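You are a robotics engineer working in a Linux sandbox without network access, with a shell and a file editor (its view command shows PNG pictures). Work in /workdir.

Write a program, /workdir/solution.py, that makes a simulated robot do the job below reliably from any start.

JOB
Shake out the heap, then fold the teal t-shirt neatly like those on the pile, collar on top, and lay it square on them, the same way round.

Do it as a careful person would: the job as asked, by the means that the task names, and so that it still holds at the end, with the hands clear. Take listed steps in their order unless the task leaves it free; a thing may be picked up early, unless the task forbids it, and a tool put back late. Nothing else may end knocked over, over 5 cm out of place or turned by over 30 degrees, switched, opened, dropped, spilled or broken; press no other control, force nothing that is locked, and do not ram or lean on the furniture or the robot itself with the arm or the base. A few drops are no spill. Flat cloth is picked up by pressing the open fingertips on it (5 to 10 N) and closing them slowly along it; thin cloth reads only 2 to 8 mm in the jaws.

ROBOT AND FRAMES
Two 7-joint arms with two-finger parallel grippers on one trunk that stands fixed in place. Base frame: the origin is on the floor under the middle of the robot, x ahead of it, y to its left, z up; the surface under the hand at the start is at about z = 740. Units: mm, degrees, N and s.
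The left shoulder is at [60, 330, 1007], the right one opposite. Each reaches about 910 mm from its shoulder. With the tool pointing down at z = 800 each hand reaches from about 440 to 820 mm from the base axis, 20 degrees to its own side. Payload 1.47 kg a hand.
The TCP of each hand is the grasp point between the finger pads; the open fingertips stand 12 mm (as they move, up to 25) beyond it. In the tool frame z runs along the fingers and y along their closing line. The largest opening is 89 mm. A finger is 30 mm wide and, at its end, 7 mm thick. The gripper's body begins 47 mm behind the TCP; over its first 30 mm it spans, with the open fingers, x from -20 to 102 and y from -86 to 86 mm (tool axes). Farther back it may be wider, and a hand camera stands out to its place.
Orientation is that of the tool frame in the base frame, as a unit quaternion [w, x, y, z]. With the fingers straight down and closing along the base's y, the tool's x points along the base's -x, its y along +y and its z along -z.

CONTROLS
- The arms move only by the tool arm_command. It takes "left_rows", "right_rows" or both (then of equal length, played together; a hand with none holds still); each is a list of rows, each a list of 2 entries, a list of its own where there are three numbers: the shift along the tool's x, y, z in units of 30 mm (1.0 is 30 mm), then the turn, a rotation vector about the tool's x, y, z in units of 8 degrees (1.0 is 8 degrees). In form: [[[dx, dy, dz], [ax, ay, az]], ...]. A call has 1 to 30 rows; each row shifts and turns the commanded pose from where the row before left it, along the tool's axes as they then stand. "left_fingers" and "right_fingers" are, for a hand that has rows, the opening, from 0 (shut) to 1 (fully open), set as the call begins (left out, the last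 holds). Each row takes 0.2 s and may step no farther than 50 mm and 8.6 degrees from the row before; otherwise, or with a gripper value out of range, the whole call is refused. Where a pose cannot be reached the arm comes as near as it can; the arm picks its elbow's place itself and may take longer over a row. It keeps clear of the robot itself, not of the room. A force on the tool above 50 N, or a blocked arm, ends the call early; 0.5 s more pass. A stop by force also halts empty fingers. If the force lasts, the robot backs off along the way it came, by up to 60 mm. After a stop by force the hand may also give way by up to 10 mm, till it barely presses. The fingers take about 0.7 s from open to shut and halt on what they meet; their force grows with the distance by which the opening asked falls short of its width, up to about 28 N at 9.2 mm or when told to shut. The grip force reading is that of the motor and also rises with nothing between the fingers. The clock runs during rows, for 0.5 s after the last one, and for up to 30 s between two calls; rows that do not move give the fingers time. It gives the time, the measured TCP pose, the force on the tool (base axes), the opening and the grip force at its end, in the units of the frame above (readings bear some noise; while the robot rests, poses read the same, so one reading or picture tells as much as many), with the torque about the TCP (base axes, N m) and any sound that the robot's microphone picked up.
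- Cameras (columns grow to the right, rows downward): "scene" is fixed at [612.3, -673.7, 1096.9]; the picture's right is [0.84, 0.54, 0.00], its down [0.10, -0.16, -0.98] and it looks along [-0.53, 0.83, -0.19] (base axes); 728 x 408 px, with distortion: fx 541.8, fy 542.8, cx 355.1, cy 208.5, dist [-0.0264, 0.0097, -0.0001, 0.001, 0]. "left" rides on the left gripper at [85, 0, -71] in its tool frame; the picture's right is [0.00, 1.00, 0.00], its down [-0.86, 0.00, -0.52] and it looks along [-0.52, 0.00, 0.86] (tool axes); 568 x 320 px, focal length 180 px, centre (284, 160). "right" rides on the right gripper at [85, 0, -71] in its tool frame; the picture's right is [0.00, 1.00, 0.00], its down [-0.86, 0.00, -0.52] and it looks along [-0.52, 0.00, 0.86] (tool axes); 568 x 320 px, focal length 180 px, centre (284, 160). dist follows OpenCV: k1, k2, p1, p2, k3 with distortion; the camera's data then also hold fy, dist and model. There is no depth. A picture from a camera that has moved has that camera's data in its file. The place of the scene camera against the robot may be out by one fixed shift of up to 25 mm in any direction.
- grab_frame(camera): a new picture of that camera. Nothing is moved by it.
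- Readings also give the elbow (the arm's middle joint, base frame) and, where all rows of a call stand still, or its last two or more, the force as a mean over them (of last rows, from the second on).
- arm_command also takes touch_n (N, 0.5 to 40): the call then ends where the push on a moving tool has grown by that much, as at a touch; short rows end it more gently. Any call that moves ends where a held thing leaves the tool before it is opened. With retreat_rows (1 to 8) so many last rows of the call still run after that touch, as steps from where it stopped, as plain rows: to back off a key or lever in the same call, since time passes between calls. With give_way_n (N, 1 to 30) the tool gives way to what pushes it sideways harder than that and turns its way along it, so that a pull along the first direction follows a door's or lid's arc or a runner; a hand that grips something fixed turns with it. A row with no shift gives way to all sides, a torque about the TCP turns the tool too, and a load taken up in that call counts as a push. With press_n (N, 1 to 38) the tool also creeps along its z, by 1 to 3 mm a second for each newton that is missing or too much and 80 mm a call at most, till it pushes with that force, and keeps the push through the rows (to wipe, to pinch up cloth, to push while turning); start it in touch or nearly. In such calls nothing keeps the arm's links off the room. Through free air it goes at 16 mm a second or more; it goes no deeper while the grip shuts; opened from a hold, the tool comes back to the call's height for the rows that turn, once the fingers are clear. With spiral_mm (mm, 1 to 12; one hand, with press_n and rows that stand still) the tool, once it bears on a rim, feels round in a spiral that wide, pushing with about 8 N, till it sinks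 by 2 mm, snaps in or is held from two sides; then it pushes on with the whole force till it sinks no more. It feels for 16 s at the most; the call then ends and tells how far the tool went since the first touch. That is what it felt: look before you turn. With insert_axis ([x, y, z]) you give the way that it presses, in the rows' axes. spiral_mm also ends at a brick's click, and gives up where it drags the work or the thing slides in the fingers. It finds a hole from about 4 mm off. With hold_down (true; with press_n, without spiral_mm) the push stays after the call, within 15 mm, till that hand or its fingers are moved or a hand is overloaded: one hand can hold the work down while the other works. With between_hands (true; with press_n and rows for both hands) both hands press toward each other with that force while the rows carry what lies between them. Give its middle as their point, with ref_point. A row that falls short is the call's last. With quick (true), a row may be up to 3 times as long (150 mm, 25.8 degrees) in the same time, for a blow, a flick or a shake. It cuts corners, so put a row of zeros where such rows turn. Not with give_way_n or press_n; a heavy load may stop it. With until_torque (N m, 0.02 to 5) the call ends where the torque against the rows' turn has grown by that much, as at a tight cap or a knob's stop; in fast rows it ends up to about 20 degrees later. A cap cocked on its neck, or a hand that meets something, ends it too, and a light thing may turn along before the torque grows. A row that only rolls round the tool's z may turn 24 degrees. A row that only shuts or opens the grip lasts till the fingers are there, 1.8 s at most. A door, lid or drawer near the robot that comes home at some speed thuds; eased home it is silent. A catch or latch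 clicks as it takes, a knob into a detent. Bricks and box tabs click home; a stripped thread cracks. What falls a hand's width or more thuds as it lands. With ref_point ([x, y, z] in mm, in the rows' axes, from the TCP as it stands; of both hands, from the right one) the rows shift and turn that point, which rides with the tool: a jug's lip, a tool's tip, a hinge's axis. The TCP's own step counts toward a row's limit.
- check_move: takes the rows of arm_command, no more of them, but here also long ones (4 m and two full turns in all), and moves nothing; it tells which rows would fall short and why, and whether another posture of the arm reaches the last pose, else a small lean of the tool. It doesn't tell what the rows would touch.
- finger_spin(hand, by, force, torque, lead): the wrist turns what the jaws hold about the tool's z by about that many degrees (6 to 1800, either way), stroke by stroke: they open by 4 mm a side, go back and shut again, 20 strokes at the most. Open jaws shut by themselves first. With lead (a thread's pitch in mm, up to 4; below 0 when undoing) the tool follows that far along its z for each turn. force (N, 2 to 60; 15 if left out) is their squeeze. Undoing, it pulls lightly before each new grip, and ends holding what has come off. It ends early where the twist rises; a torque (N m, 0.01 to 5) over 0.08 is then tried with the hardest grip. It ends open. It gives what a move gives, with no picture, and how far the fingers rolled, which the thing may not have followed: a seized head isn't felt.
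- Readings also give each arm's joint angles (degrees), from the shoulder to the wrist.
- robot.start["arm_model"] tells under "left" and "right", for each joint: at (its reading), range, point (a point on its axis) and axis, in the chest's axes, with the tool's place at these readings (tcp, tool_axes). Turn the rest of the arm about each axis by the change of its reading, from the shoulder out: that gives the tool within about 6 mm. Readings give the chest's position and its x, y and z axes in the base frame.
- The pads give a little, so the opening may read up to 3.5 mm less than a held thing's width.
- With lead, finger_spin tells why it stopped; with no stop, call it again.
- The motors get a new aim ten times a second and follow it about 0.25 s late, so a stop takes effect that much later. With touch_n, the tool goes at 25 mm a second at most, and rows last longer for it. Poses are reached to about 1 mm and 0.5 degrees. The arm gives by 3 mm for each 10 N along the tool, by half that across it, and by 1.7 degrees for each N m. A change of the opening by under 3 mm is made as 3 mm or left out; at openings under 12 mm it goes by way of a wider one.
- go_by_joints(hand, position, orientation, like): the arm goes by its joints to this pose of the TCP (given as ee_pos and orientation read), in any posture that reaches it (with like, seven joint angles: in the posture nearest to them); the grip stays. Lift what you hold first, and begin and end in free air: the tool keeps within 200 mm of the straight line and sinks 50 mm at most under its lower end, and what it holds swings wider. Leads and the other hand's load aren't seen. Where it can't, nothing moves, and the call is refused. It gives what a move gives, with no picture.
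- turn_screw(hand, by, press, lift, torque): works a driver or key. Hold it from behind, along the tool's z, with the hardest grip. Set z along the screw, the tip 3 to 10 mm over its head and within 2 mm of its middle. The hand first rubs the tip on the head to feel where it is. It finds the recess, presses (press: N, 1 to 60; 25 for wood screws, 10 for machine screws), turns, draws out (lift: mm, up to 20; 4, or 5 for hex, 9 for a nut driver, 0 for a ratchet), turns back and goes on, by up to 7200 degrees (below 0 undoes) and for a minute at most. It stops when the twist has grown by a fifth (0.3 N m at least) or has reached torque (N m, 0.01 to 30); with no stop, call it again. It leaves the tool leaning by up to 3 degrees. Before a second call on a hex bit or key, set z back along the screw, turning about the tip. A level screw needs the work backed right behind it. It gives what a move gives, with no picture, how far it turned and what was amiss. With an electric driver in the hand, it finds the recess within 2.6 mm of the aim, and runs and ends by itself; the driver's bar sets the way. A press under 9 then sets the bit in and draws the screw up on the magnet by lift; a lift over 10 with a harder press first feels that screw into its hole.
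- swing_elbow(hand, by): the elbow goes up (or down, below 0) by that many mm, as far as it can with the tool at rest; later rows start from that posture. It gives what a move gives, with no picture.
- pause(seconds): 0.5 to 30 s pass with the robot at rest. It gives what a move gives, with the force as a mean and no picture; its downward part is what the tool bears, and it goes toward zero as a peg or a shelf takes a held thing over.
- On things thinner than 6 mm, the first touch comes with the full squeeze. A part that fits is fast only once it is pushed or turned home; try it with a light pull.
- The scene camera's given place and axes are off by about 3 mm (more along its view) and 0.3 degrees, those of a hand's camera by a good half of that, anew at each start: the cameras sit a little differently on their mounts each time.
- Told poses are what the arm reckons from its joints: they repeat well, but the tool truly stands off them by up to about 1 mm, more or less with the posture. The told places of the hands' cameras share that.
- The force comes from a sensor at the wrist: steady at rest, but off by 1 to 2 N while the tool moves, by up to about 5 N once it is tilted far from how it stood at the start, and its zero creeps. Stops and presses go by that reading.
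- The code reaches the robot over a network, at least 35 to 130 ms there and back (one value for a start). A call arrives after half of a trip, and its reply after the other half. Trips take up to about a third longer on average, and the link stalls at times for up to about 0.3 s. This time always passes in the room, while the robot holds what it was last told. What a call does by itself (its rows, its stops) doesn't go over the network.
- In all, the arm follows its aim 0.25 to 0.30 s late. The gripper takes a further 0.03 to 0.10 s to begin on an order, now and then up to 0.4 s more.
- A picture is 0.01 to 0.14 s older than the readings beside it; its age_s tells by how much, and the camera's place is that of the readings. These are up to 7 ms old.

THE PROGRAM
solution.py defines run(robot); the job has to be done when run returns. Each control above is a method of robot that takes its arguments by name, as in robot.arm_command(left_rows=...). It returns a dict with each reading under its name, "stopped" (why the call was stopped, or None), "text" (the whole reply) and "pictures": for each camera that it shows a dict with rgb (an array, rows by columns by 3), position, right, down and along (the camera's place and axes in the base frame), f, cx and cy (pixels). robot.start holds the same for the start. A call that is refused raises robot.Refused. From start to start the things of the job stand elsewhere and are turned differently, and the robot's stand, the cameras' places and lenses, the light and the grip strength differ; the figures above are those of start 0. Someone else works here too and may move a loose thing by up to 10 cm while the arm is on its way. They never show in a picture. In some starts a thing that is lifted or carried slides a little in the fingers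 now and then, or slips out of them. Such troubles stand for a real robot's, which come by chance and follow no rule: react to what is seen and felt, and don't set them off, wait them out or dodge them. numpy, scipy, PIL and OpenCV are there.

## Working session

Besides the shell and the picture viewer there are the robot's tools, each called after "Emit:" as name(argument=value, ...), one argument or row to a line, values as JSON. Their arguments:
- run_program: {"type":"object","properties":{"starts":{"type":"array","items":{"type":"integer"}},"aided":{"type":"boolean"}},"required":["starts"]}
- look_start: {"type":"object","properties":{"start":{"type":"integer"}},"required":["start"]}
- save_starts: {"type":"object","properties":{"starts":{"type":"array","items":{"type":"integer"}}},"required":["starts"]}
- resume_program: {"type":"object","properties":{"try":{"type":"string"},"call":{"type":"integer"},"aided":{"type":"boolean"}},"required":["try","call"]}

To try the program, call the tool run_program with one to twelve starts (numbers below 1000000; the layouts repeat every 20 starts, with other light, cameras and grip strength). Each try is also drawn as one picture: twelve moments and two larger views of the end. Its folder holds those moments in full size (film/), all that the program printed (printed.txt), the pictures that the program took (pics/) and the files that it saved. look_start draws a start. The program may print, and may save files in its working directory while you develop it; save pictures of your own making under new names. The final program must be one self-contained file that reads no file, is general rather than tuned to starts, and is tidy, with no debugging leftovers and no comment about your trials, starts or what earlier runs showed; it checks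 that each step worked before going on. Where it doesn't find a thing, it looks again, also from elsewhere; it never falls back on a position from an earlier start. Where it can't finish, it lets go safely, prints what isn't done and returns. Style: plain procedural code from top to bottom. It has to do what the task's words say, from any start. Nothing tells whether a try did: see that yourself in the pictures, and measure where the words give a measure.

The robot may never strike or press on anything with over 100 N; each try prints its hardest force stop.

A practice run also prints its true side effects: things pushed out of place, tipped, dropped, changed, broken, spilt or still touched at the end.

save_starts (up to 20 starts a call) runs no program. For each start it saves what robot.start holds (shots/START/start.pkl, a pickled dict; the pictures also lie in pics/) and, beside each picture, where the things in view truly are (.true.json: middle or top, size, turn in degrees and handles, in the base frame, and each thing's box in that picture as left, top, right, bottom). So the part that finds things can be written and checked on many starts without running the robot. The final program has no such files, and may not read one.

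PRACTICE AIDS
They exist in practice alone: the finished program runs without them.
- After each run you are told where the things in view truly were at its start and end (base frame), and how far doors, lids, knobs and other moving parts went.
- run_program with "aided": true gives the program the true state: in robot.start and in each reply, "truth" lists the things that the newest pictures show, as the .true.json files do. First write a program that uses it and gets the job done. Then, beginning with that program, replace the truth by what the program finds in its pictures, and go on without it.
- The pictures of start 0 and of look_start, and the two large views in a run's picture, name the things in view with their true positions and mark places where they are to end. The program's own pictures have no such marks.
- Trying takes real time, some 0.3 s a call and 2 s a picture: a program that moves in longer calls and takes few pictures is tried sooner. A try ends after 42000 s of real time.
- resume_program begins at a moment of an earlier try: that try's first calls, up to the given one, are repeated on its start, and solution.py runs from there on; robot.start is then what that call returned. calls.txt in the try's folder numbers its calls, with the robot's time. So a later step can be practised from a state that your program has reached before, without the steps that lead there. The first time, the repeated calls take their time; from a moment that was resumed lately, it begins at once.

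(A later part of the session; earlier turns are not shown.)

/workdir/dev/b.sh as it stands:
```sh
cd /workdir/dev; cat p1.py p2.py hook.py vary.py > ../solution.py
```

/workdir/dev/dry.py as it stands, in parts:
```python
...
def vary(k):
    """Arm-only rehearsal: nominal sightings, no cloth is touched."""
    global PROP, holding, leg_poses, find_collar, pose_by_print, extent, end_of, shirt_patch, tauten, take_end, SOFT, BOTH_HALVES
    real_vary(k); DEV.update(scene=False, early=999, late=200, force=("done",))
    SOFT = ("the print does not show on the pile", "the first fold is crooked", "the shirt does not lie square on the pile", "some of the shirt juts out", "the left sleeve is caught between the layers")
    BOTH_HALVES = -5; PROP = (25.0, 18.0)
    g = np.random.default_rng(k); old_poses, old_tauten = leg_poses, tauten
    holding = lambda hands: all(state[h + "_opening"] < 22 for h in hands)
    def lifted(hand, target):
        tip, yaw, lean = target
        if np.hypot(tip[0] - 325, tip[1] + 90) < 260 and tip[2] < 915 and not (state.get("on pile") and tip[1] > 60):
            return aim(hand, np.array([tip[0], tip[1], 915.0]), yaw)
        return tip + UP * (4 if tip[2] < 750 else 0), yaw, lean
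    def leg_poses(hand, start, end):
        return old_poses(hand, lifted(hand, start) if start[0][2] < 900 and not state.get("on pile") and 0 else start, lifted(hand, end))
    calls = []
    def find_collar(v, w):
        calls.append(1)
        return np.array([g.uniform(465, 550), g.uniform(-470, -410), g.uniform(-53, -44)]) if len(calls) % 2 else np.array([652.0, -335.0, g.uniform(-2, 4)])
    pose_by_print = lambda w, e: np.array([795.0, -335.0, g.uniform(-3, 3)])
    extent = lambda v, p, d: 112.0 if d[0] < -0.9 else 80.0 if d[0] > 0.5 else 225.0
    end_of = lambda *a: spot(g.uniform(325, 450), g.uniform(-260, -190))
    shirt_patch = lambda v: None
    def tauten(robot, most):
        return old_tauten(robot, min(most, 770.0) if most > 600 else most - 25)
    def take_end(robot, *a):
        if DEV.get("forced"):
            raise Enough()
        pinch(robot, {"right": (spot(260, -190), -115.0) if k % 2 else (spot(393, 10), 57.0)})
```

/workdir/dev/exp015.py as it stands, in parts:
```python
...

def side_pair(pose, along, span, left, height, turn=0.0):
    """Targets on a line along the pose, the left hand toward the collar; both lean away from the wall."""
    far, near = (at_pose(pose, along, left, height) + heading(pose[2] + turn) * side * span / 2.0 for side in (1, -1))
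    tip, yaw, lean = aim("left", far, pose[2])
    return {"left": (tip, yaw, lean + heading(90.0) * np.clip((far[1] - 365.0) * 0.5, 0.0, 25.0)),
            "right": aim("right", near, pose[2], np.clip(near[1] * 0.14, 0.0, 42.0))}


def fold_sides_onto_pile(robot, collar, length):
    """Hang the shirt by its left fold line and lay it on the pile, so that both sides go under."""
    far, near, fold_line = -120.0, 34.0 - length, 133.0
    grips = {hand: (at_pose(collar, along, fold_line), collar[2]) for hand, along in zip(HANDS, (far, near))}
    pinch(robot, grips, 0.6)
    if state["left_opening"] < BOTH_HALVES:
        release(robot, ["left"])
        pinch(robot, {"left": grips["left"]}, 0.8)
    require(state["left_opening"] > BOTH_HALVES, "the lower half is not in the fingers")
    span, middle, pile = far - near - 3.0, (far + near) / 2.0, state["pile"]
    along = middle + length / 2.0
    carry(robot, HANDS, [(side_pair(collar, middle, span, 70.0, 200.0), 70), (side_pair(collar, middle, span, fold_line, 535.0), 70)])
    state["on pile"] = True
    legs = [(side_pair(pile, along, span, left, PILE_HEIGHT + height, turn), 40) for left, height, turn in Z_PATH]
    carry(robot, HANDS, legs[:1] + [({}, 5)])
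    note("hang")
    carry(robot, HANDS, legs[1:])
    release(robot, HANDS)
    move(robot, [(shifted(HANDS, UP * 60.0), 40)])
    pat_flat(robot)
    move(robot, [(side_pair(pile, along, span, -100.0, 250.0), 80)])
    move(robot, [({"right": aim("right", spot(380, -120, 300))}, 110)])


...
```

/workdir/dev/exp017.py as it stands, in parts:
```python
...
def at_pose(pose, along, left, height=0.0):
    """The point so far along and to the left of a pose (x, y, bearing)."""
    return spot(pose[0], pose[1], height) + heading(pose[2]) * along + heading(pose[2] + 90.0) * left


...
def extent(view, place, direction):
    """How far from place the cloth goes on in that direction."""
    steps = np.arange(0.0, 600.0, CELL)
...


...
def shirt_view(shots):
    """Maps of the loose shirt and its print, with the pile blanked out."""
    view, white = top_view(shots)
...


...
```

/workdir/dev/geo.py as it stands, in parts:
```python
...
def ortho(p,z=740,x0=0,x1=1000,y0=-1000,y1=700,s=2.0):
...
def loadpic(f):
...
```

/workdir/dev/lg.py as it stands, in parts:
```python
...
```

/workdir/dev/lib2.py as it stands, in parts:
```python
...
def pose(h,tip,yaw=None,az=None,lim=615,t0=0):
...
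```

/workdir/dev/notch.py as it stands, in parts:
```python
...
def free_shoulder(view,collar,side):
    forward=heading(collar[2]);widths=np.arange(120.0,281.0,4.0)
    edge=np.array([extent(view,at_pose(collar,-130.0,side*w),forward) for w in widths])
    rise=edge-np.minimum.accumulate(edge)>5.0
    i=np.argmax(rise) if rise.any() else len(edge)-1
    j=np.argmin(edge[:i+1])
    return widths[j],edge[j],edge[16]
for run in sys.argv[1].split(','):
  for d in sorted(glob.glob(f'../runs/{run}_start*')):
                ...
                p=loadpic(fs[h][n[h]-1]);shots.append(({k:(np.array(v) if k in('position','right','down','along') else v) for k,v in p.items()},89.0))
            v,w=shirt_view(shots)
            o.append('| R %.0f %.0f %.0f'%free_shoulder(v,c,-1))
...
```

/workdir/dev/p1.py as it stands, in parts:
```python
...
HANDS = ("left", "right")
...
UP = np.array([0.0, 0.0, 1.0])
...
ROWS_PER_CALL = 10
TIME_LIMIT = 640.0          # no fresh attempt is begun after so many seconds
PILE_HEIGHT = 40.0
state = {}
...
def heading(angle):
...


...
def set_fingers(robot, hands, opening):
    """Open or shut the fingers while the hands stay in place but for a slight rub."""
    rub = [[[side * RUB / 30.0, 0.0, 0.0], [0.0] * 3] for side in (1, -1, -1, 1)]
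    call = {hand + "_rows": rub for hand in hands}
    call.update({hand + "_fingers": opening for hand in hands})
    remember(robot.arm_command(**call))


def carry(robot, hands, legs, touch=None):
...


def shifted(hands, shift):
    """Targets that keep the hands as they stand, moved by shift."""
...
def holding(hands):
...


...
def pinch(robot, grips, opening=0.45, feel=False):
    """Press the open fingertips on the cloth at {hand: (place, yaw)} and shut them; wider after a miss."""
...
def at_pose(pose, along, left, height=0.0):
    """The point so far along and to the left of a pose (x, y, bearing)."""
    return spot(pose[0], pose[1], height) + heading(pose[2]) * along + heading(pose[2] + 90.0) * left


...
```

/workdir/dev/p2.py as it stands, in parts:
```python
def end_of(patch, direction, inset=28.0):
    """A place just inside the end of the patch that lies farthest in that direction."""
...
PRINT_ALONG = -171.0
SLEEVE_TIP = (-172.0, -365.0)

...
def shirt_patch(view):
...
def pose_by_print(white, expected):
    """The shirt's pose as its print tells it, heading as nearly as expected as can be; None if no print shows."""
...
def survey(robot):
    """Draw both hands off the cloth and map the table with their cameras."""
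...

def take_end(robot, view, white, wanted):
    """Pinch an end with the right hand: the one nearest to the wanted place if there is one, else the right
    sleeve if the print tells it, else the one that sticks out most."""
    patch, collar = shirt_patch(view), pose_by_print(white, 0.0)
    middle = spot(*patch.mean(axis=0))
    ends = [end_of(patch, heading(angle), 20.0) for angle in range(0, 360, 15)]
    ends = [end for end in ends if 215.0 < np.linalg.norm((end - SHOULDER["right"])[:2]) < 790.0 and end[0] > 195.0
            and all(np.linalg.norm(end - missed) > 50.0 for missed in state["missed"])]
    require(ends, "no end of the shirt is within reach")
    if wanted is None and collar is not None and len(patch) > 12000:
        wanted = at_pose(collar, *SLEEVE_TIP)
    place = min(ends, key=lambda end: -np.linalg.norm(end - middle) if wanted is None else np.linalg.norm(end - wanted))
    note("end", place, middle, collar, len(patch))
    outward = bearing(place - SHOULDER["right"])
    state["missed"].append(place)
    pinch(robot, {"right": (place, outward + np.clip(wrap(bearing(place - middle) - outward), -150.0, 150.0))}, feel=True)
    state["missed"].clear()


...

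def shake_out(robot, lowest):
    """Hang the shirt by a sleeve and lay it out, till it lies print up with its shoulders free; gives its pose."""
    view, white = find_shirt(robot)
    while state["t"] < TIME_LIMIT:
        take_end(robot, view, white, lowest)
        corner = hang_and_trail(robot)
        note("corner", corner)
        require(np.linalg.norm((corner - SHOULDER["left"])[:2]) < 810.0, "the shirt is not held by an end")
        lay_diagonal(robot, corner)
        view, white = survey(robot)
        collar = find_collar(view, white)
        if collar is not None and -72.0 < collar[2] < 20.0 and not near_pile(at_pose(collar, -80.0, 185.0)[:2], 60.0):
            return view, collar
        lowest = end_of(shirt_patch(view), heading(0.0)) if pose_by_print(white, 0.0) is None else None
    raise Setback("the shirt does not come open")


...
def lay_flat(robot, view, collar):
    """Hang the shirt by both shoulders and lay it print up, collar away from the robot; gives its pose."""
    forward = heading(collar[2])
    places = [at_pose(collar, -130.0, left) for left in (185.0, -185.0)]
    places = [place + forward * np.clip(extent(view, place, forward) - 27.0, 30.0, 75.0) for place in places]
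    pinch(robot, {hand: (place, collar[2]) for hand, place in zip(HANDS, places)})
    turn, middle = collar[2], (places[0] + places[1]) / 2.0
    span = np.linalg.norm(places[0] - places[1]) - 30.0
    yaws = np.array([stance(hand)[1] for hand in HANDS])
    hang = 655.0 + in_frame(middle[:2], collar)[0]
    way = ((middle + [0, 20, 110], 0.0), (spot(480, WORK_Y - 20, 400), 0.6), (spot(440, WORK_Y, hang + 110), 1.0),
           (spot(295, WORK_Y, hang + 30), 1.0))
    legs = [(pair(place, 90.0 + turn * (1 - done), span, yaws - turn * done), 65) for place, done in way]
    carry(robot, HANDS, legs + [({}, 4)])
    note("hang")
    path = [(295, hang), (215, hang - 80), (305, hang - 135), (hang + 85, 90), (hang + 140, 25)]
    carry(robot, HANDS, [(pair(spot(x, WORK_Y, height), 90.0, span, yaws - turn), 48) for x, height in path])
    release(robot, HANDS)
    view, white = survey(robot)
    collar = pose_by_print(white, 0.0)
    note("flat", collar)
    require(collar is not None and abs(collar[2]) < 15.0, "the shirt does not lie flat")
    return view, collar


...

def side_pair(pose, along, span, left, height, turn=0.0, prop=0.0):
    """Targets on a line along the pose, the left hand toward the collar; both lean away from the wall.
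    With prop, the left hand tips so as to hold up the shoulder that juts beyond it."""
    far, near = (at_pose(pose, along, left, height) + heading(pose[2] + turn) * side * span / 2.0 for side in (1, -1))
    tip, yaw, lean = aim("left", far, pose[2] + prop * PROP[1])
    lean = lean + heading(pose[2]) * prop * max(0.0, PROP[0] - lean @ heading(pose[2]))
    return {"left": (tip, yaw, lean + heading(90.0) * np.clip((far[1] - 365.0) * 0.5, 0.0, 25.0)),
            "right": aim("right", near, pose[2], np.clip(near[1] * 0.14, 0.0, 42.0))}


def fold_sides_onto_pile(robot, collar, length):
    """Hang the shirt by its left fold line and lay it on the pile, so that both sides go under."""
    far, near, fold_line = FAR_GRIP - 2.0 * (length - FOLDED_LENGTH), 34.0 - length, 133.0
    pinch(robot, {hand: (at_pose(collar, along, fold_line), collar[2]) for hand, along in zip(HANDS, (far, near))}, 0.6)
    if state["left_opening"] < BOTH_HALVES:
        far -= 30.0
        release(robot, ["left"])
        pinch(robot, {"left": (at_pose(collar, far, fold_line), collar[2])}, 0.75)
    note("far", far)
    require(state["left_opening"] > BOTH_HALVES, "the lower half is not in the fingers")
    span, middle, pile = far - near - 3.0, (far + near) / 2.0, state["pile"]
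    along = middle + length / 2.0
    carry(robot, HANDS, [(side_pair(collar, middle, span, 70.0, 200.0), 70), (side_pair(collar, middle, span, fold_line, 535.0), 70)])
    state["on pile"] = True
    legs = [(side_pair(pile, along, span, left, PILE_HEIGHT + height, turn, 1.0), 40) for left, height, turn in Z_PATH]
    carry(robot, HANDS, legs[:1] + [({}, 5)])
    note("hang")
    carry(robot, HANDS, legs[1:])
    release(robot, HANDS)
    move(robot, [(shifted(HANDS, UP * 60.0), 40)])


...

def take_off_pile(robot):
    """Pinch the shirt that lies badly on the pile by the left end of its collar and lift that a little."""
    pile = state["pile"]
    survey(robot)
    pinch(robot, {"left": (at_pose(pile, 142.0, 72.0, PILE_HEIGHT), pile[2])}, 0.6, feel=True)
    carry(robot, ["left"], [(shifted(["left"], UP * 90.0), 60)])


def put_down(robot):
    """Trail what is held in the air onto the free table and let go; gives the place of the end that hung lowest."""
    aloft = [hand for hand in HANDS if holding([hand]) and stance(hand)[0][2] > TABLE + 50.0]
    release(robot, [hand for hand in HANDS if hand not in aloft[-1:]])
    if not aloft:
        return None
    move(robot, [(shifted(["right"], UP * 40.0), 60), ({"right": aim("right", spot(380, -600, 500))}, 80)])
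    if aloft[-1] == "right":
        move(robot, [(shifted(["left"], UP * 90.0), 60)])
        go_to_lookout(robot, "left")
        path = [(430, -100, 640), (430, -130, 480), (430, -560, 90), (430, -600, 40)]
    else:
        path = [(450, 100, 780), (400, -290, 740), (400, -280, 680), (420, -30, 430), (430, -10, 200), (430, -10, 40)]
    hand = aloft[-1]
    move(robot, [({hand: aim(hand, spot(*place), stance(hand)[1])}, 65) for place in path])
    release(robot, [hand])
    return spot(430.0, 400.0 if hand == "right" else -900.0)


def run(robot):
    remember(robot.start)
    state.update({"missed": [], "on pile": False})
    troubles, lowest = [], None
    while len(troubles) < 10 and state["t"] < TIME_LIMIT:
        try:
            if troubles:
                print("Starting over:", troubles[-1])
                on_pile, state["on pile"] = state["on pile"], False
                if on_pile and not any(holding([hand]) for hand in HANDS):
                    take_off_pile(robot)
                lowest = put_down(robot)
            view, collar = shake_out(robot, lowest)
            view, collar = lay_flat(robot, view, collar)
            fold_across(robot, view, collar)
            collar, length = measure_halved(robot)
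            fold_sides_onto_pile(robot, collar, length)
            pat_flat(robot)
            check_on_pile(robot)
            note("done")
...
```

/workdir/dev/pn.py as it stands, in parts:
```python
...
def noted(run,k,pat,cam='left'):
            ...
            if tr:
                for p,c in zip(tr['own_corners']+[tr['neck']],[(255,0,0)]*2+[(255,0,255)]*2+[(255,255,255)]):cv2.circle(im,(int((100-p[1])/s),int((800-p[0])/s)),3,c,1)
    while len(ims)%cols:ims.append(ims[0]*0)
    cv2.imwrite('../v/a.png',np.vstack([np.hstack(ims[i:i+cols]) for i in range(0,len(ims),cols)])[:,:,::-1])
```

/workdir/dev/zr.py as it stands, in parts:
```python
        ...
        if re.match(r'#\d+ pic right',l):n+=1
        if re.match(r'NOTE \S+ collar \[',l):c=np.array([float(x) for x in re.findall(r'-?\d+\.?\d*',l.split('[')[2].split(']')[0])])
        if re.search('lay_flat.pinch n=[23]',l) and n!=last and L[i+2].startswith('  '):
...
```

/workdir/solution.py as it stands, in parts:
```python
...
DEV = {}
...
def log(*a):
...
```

View /workdir/v/a.png

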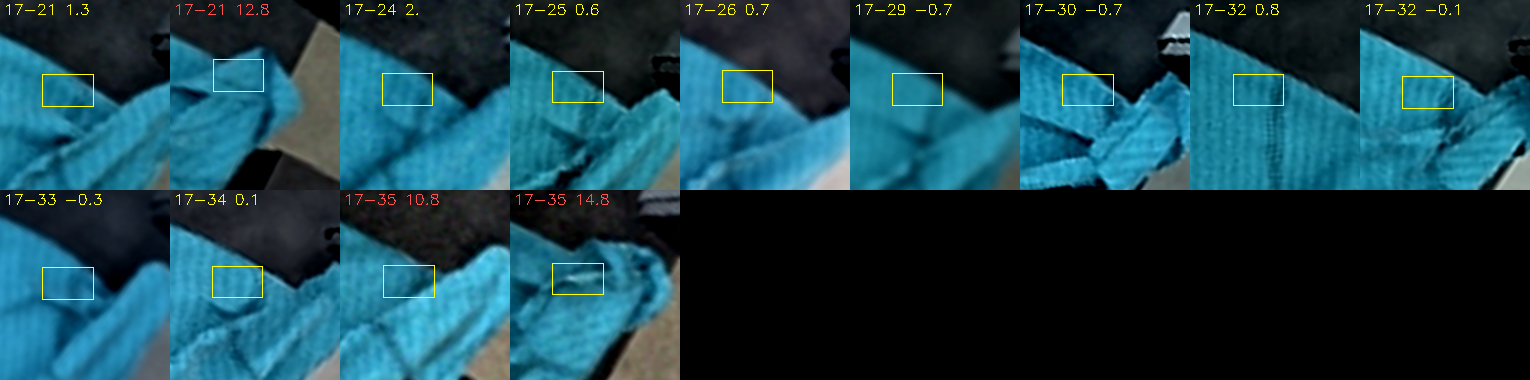

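```bash
cd /workdir/dev; cat > ends.py <<'E'
from geo import *
import re,json,sys
from pn import noted
rows=[];s=3.3;N=int(sys.argv[3])
for k in sys.argv[2].split(','):
    ims=[]
    for f,l,tr in noted(sys.argv[1],k,r'NOTE \S+ end','right')[1:]:
        im=np.clip(ortho(loadpic(f),744,150,780,-700,200,s)*1.3,0,255).astype(np.uint8);cv2.putText(im,f'{k} '+l.split()[1],(3,14),0,.5,(255,255,0),1);ims.append(im)
        px=lambda p:(int((200-p[1])/s),int((780-p[0])/s))
        if tr:
            for p,c in zip(tr['own_corners']+[tr['neck']],[(255,0,0),(255,128,0),(255,0,255),(128,128,255),(255,255,255)]):cv2.circle(im,px(p),3,c,1)
        e=[float(x) for x in re.findall(r'-?\d+\.?\d*',l.split('[')[1].split(']')[0])];cv2.drawMarker(im,px(e),(0,255,0),0,10,1)
    rows+=ims
while len(rows)%N:rows.append(rows[0]*0)
cv2.imwrite('../v/a.png',np.vstack([np.hstack(rows[i:i+N]) for i in range(0,len(rows),N)])[:,:,::-1])
E
python ends.py 017 24,25,26,29,33,32 4; grep -A2 "pinch/set_fingers" ../runs/017_start25/log.txt | grep -B1 -A4 "t=12[0-9]\|t=13[0-9]" | cut -c1-100;  python lg.py 017 26 'hang_and|put_down|find_shirt' | cut -c1-150 | tail -8
```

```text
--
#65 t=128.7 w=5348 pinch/set_fingers n=4 
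     l [545.4, -207.8, 770.4] err [-0. -1.  2.] F [-0.8, 0.2, 5.2] op 4.8 J [42, 65, 13, 51, -17, 61
     r [310.1, -210.8, 769.3] err [2. 1. 2.] F [1.0, -0.6, 11.4] op 5.6 J [8, -10, 20, 168, 10, 22, 
--
#69 t=137.6 w=5870 pinch/set_fingers n=4 
     l [517.8, -208.9, 770.6] err [ 0. -2.  5.] F [0.2, -0.5, 7.0] op 7.5 J [44, 64, 12, 51, -11, 65
NOTE 137.6 far -128.0
--
#95 t=181.2 w=7643 pinch/set_fingers n=4 
== 26
   #13s hang_and_trail hem (371,-76,127) (481,-46,353) slv (437,-57,912) (480,-39,241) neck (436,-129,585) 0.07 921
   #16l hang_and_trail hem (377,-213,5) (427,-448,24) slv (440,-699,394) (449,-350,1) neck (384,-642,106) 0.19 419
   #114s hang_and_trail hem (414,1,480) (419,-22,805) slv (429,-52,922) (413,-91,224) neck (398,11,550) 0.07 927
   #117l hang_and_trail hem (428,-562,22) (448,-662,325) slv (451,-701,400) (370,-359,5) neck (452,-587,85) 0.15 416
   #139s hang_and_trail hem (377,-96,714) (411,-4,381) slv (415,-63,270) (434,-54,657) neck (498,-80,484) 0.09 919
   #142l hang_and_trail hem (361,-639,217) (471,-463,15) slv (389,-484,1) (425,-657,139) neck (481,-600,11) 0.15 409
```

View /workdir/v/a.png

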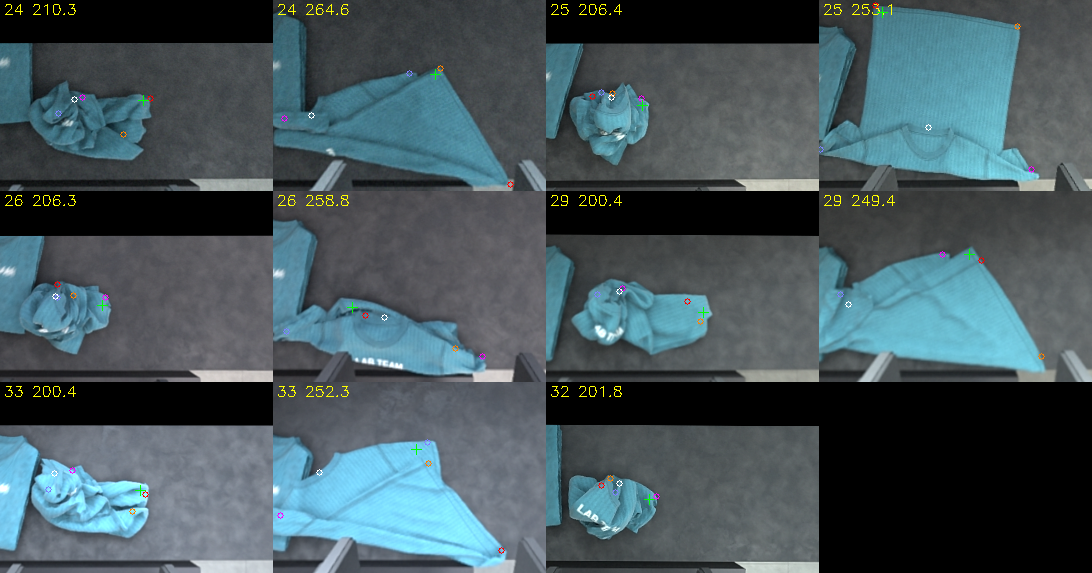

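```bash
cd /workdir/dev; python - <<'E'
s=open('notch.py').read()
a=s.index('    edge=np.array');b=s.index('for run in')
s=s[:a]+'''    widths=np.arange(130.0,281.0,5.0)
    edge=np.array([extent(view,at_pose(collar,-130.0,side*w),forward) for w in widths])
    edge=np.convolve(edge,np.ones(3)/3,'valid');widths=widths[1:-1]
    rise=edge-np.minimum.accumulate(edge)>8.0
    i=np.argmax(rise) if rise.any() else len(edge)-1
    j=i-np.argmin(edge[i::-1])
    return widths[j],widths[i],edge[12]-edge[0]
'''+s[b:]
s=s.replace("v,w=shirt_view(shots)","v,w=shirt_view(shots[1:])")
open('notch.py','w').write(s)
E
python notch.py 013,015,017 | paste - - | cut -c1-200
```

```text
013-0 | R 275 275 -33 -> 1	013-12 | R 275 275 -26 -> 4
013-13 | R 275 275 -25	013-14 | R 230 250 -30 -> 4
013-15 | R 275 275 -26 -> 1	013-16 | R 275 275 -32 -> 2
013-17 | R 275 275 -32 -> 6	013-18 | R 240 265 -34 -> 2
013-2 | R 275 275 -27 -> 1	013-3 | R 275 275 -32 -> 13BAD
013-8 | R 220 240 -32 -> 1	013-9 | R 235 255 -32 -> -1
015-1 | R 230 250 -29 -> -1	015-10 | R 275 275 -29
015-11 | R 275 275 -29 | R 275 275 -24 | R 210 225 -32	015-13 | R 275 275 -26 | R 270 275 -29
015-17 | R 235 255 -33 -> 0	015-19 | R 235 260 -29 -> -0 | R 275 275 -45
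015-3 | R 235 255 -34 -> 3	015-4 | R 245 265 -28
015-5 | R 235 255 -31 -> 2	015-6 | R 275 275 -29 -> 3
015-7 | R 230 255 -36 -> -1 | R 215 230 -42	015-9 | R 240 265 -32 -> 0 | R 275 275 -18
017-20 | R 240 255 -34	017-21 | R 235 255 -39 -> 1 | R 275 275 -8 -> 13BAD | R 170 185 -5
017-24 | R 250 265 -32 -> 2	017-25 | R 230 250 -33 -> 1
017-26 | R 275 275 -38 -> 1	017-29 | R 250 275 -32 -> -1
017-30 | R 275 275 -18 | R 225 245 -33 -> -1 | R 170 185 -2 | R 275 275 -10	017-32 | R 275 275 -30 -> 1 | R 240 260 -30 -> -0
017-33 | R 225 245 -38 -> -0	017-34 | R 240 255 -29 -> 0 | R 275 275 -25
017-35 | R 220 245 -36 -> 11BAD | R 275 275 -15 -> 15BAD | R 275 275 -33	017-36 | R 260 275 -30
```

```bash
cd /workdir/dev; cp p1.py p1_017.py; cp p2.py p2_017.py; python - <<'E'
def rep(s,a,b):
    assert s.count(a)==1,(s.count(a),a);return s.replace(a,b)
s=open('p1.py').read()
s=rep(s,'side * RUB / 30.0','side * 1.5 / 30.0')
s=rep(s,'TIME_LIMIT = 640.0 ','TIME_LIMIT = 750.0 ')
open('p1.py','w').write(s)
s=open('p2.py').read()
s=rep(s,'SLEEVE_TIP = (-172.0, -365.0)','LEFT_SLEEVE = (-172.0, 365.0)')
s=rep(s,'*SLEEVE_TIP','*LEFT_SLEEVE')
s=rep(s,'if there is one, else the right\n    sleeve','if there is one, else the left\n    sleeve')
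s=rep(s,'''def shake_out(robot, lowest):
    """Hang the shirt by a sleeve and lay it out, till it lies print up with its shoulders free; gives its pose."""
''','''def shake_out(robot, wanted):
    """Hang the shirt by an end and lay it out, till it lies print up with its shoulders free; gives its pose.
    Each further round takes the far sleeve, which lies flat, and so turns the shirt over."""
''')
s=rep(s,'take_end(robot, view, white, lowest)','take_end(robot, view, white, wanted)')
s=rep(s,'-72.0 < collar[2] < 20.0','-59.0 < collar[2] < 20.0')
s=rep(s,'''        lowest = end_of(shirt_patch(view), heading(0.0)) if pose_by_print(white, 0.0) is None else None
''','''        wanted = end_of(shirt_patch(view), heading(16.0))
''')
s=rep(s,'''    places = [at_pose(collar, -130.0, left) for left in (185.0, -185.0)]
    places = [place + forward * np.clip(extent(view, place, forward) - 27.0, 30.0, 75.0) for place in places]
''','''    places = [at_pose(collar, -130.0, left) for left in (185.0, -177.0)]
    places = [place + forward * np.clip(extent(view, place, forward) - inset, 30.0, 75.0)
              for place, inset in zip(places, (27.0, 23.0))]
''')
s=rep(s,'''turn=0.0, prop=0.0):
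    """Targets on a line along the pose, the left hand toward the collar; both lean away from the wall.
    With prop, the left hand tips so as to hold up the shoulder that juts beyond it."""
''','''turn=0.0):
    """Targets on a line along the pose, the left hand toward the collar; both lean away from the wall."""
''')
s=rep(s,'''pose[2] + prop * PROP[1])
    lean = lean + heading(pose[2]) * prop * max(0.0, PROP[0] - lean @ heading(pose[2]))
''','''pose[2])
''')
s=rep(s,'height, turn, 1.0), 40)','height, turn), 40)')
s=rep(s,'FAR_GRIP - 2.0','-98.0 - 2.0')
s=rep(s,'far -= 30.0','far -= 25.0')
s=rep(s,'collar[2])}, 0.75)','collar[2])}, 0.6)')
s=rep(s,s[s.index('def take_off_pile'):s.index('def put_down')],'''def take_off_pile(robot):
    """If the shirt shows nowhere beside the pile, pinch it there by the back of its collar and lift that a little."""
    view, _ = survey(robot)
    if (view > 0).sum() < 1500:
        pile = state["pile"]
        pinch(robot, {"left": (at_pose(pile, 146.0, 0.0, PILE_HEIGHT), pile[2])}, feel=True)
        carry(robot, ["left"], [(shifted(["left"], UP * 90.0), 60)])


''')
s=rep(s,'''                on_pile, state["on pile"] = state["on pile"], False
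                if on_pile and not any(holding([hand]) for hand in HANDS):
                    take_off_pile(robot)
''','''                if state["on pile"] and not any(holding([hand]) for hand in HANDS):
                    take_off_pile(robot)
                state["on pile"] = False
''')
s=rep(s,'''    while len(troubles) < 10 and state["t"] < TIME_LIMIT:''','''    while len(troubles) < 10 and state["t"] + (200.0 if state["on pile"] else 0.0) < TIME_LIMIT:''')
open('p2.py','w').write(s)
E
cat > vary.py <<'E'


def vary(k):
    global Z_PATH
    k = [5, 6, 9, 13, 14, 15, 3, 12, 8, 4, 0, 19, k].index(k) % 12
    DEV.update(early=400, late=470, force=("sleeves",) if k in (1, 4, 7, 11) else ("done",))
    if k % 3:
        Z_PATH = [(8.0, 462.0, 6.0), (-187.0, 267.0, 7.0), (-88.0, 185.0, 5.0), (22.0, 65.0, 1.5), (112.0, 25.0, 0.0)]
    log("vary", k, DEV["force"], Z_PATH[0])
E
sed -i 's/global PROP, holding/global holding/; s/; PROP = (25.0, 18.0)//' dry.py
sh b.sh; cp ../solution.py exp018.py; (timeout 560 python tS.py 5 -1) 2>&1 | tail -4; grep "NOTE\|Error" /tmp/s5/log.txt | grep -v " pile \[\|edge" | cut -c1-110 | tail -12
```

```text
Starting over: no end of the shirt is within reach
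Starting over: no end of the shirt is within reach
Not done: the shirt is not folded neatly on the pile; no end of the shirt is within reach
{'collar': 0, 'fold': 5, 'left': 39, 'right': -37, 'neck': 6, 'up': True, 'top': 42, 'low': -34}
NOTE 156.9 laid [534.9 242.4 -15. ]
NOTE 156.9 print [11.1  5.1] -0.14
NOTE 156.9 setback some of the shirt juts out
NOTE 177.1 setback no end of the shirt is within reach
NOTE 189.6 setback no end of the shirt is within reach
NOTE 202.2 setback no end of the shirt is within reach
NOTE 214.8 setback no end of the shirt is within reach
NOTE 227.4 setback no end of the shirt is within reach
NOTE 240.0 setback no end of the shirt is within reach
NOTE 252.5 setback no end of the shirt is within reach
NOTE 265.1 setback no end of the shirt is within reach
NOTE 277.7 setback no end of the shirt is within reach
```

```bash
cd /workdir; ls dev | head -100; cat dev/b.sh
```

```text
armonly.py
b.sh
brief.py
cloth.py
col.py
cor.py
dry.py
dry.sh
dur.py
ends.py
errs.py
exp005.py
exp006.py
exp007.py
exp008.py
exp010.py
exp013.py
exp015.py
exp017.py
exp018.py
fake.py
fin.py
geo.py
hook.py
jit.py
kin.py
lg.py
lib0.py
lib1.py
lib2.py
mont.py
mont5.py
notch.py
p1.py
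p1_008.py
p1_013.py
p1_015.py
p1_017.py
p2.py
p2_007.py
p2_008.py
p2_013.py
p2_015.py
p2_017.py
pn.py
reh.py
scn.py
seq.py
shp.py
side.py
sim.py
t1.py
t2.py
tB.py
tC.py
tD.py
tE.py
tP.py
tP2.py
tP3.py
tP4.py
tP5.py
tQ.py
tS.py
tV.py
tZ.py
trl.py
vary.py
zr.py
cd /workdir/dev; cat p1.py p2.py hook.py vary.py > ../solution.py
```

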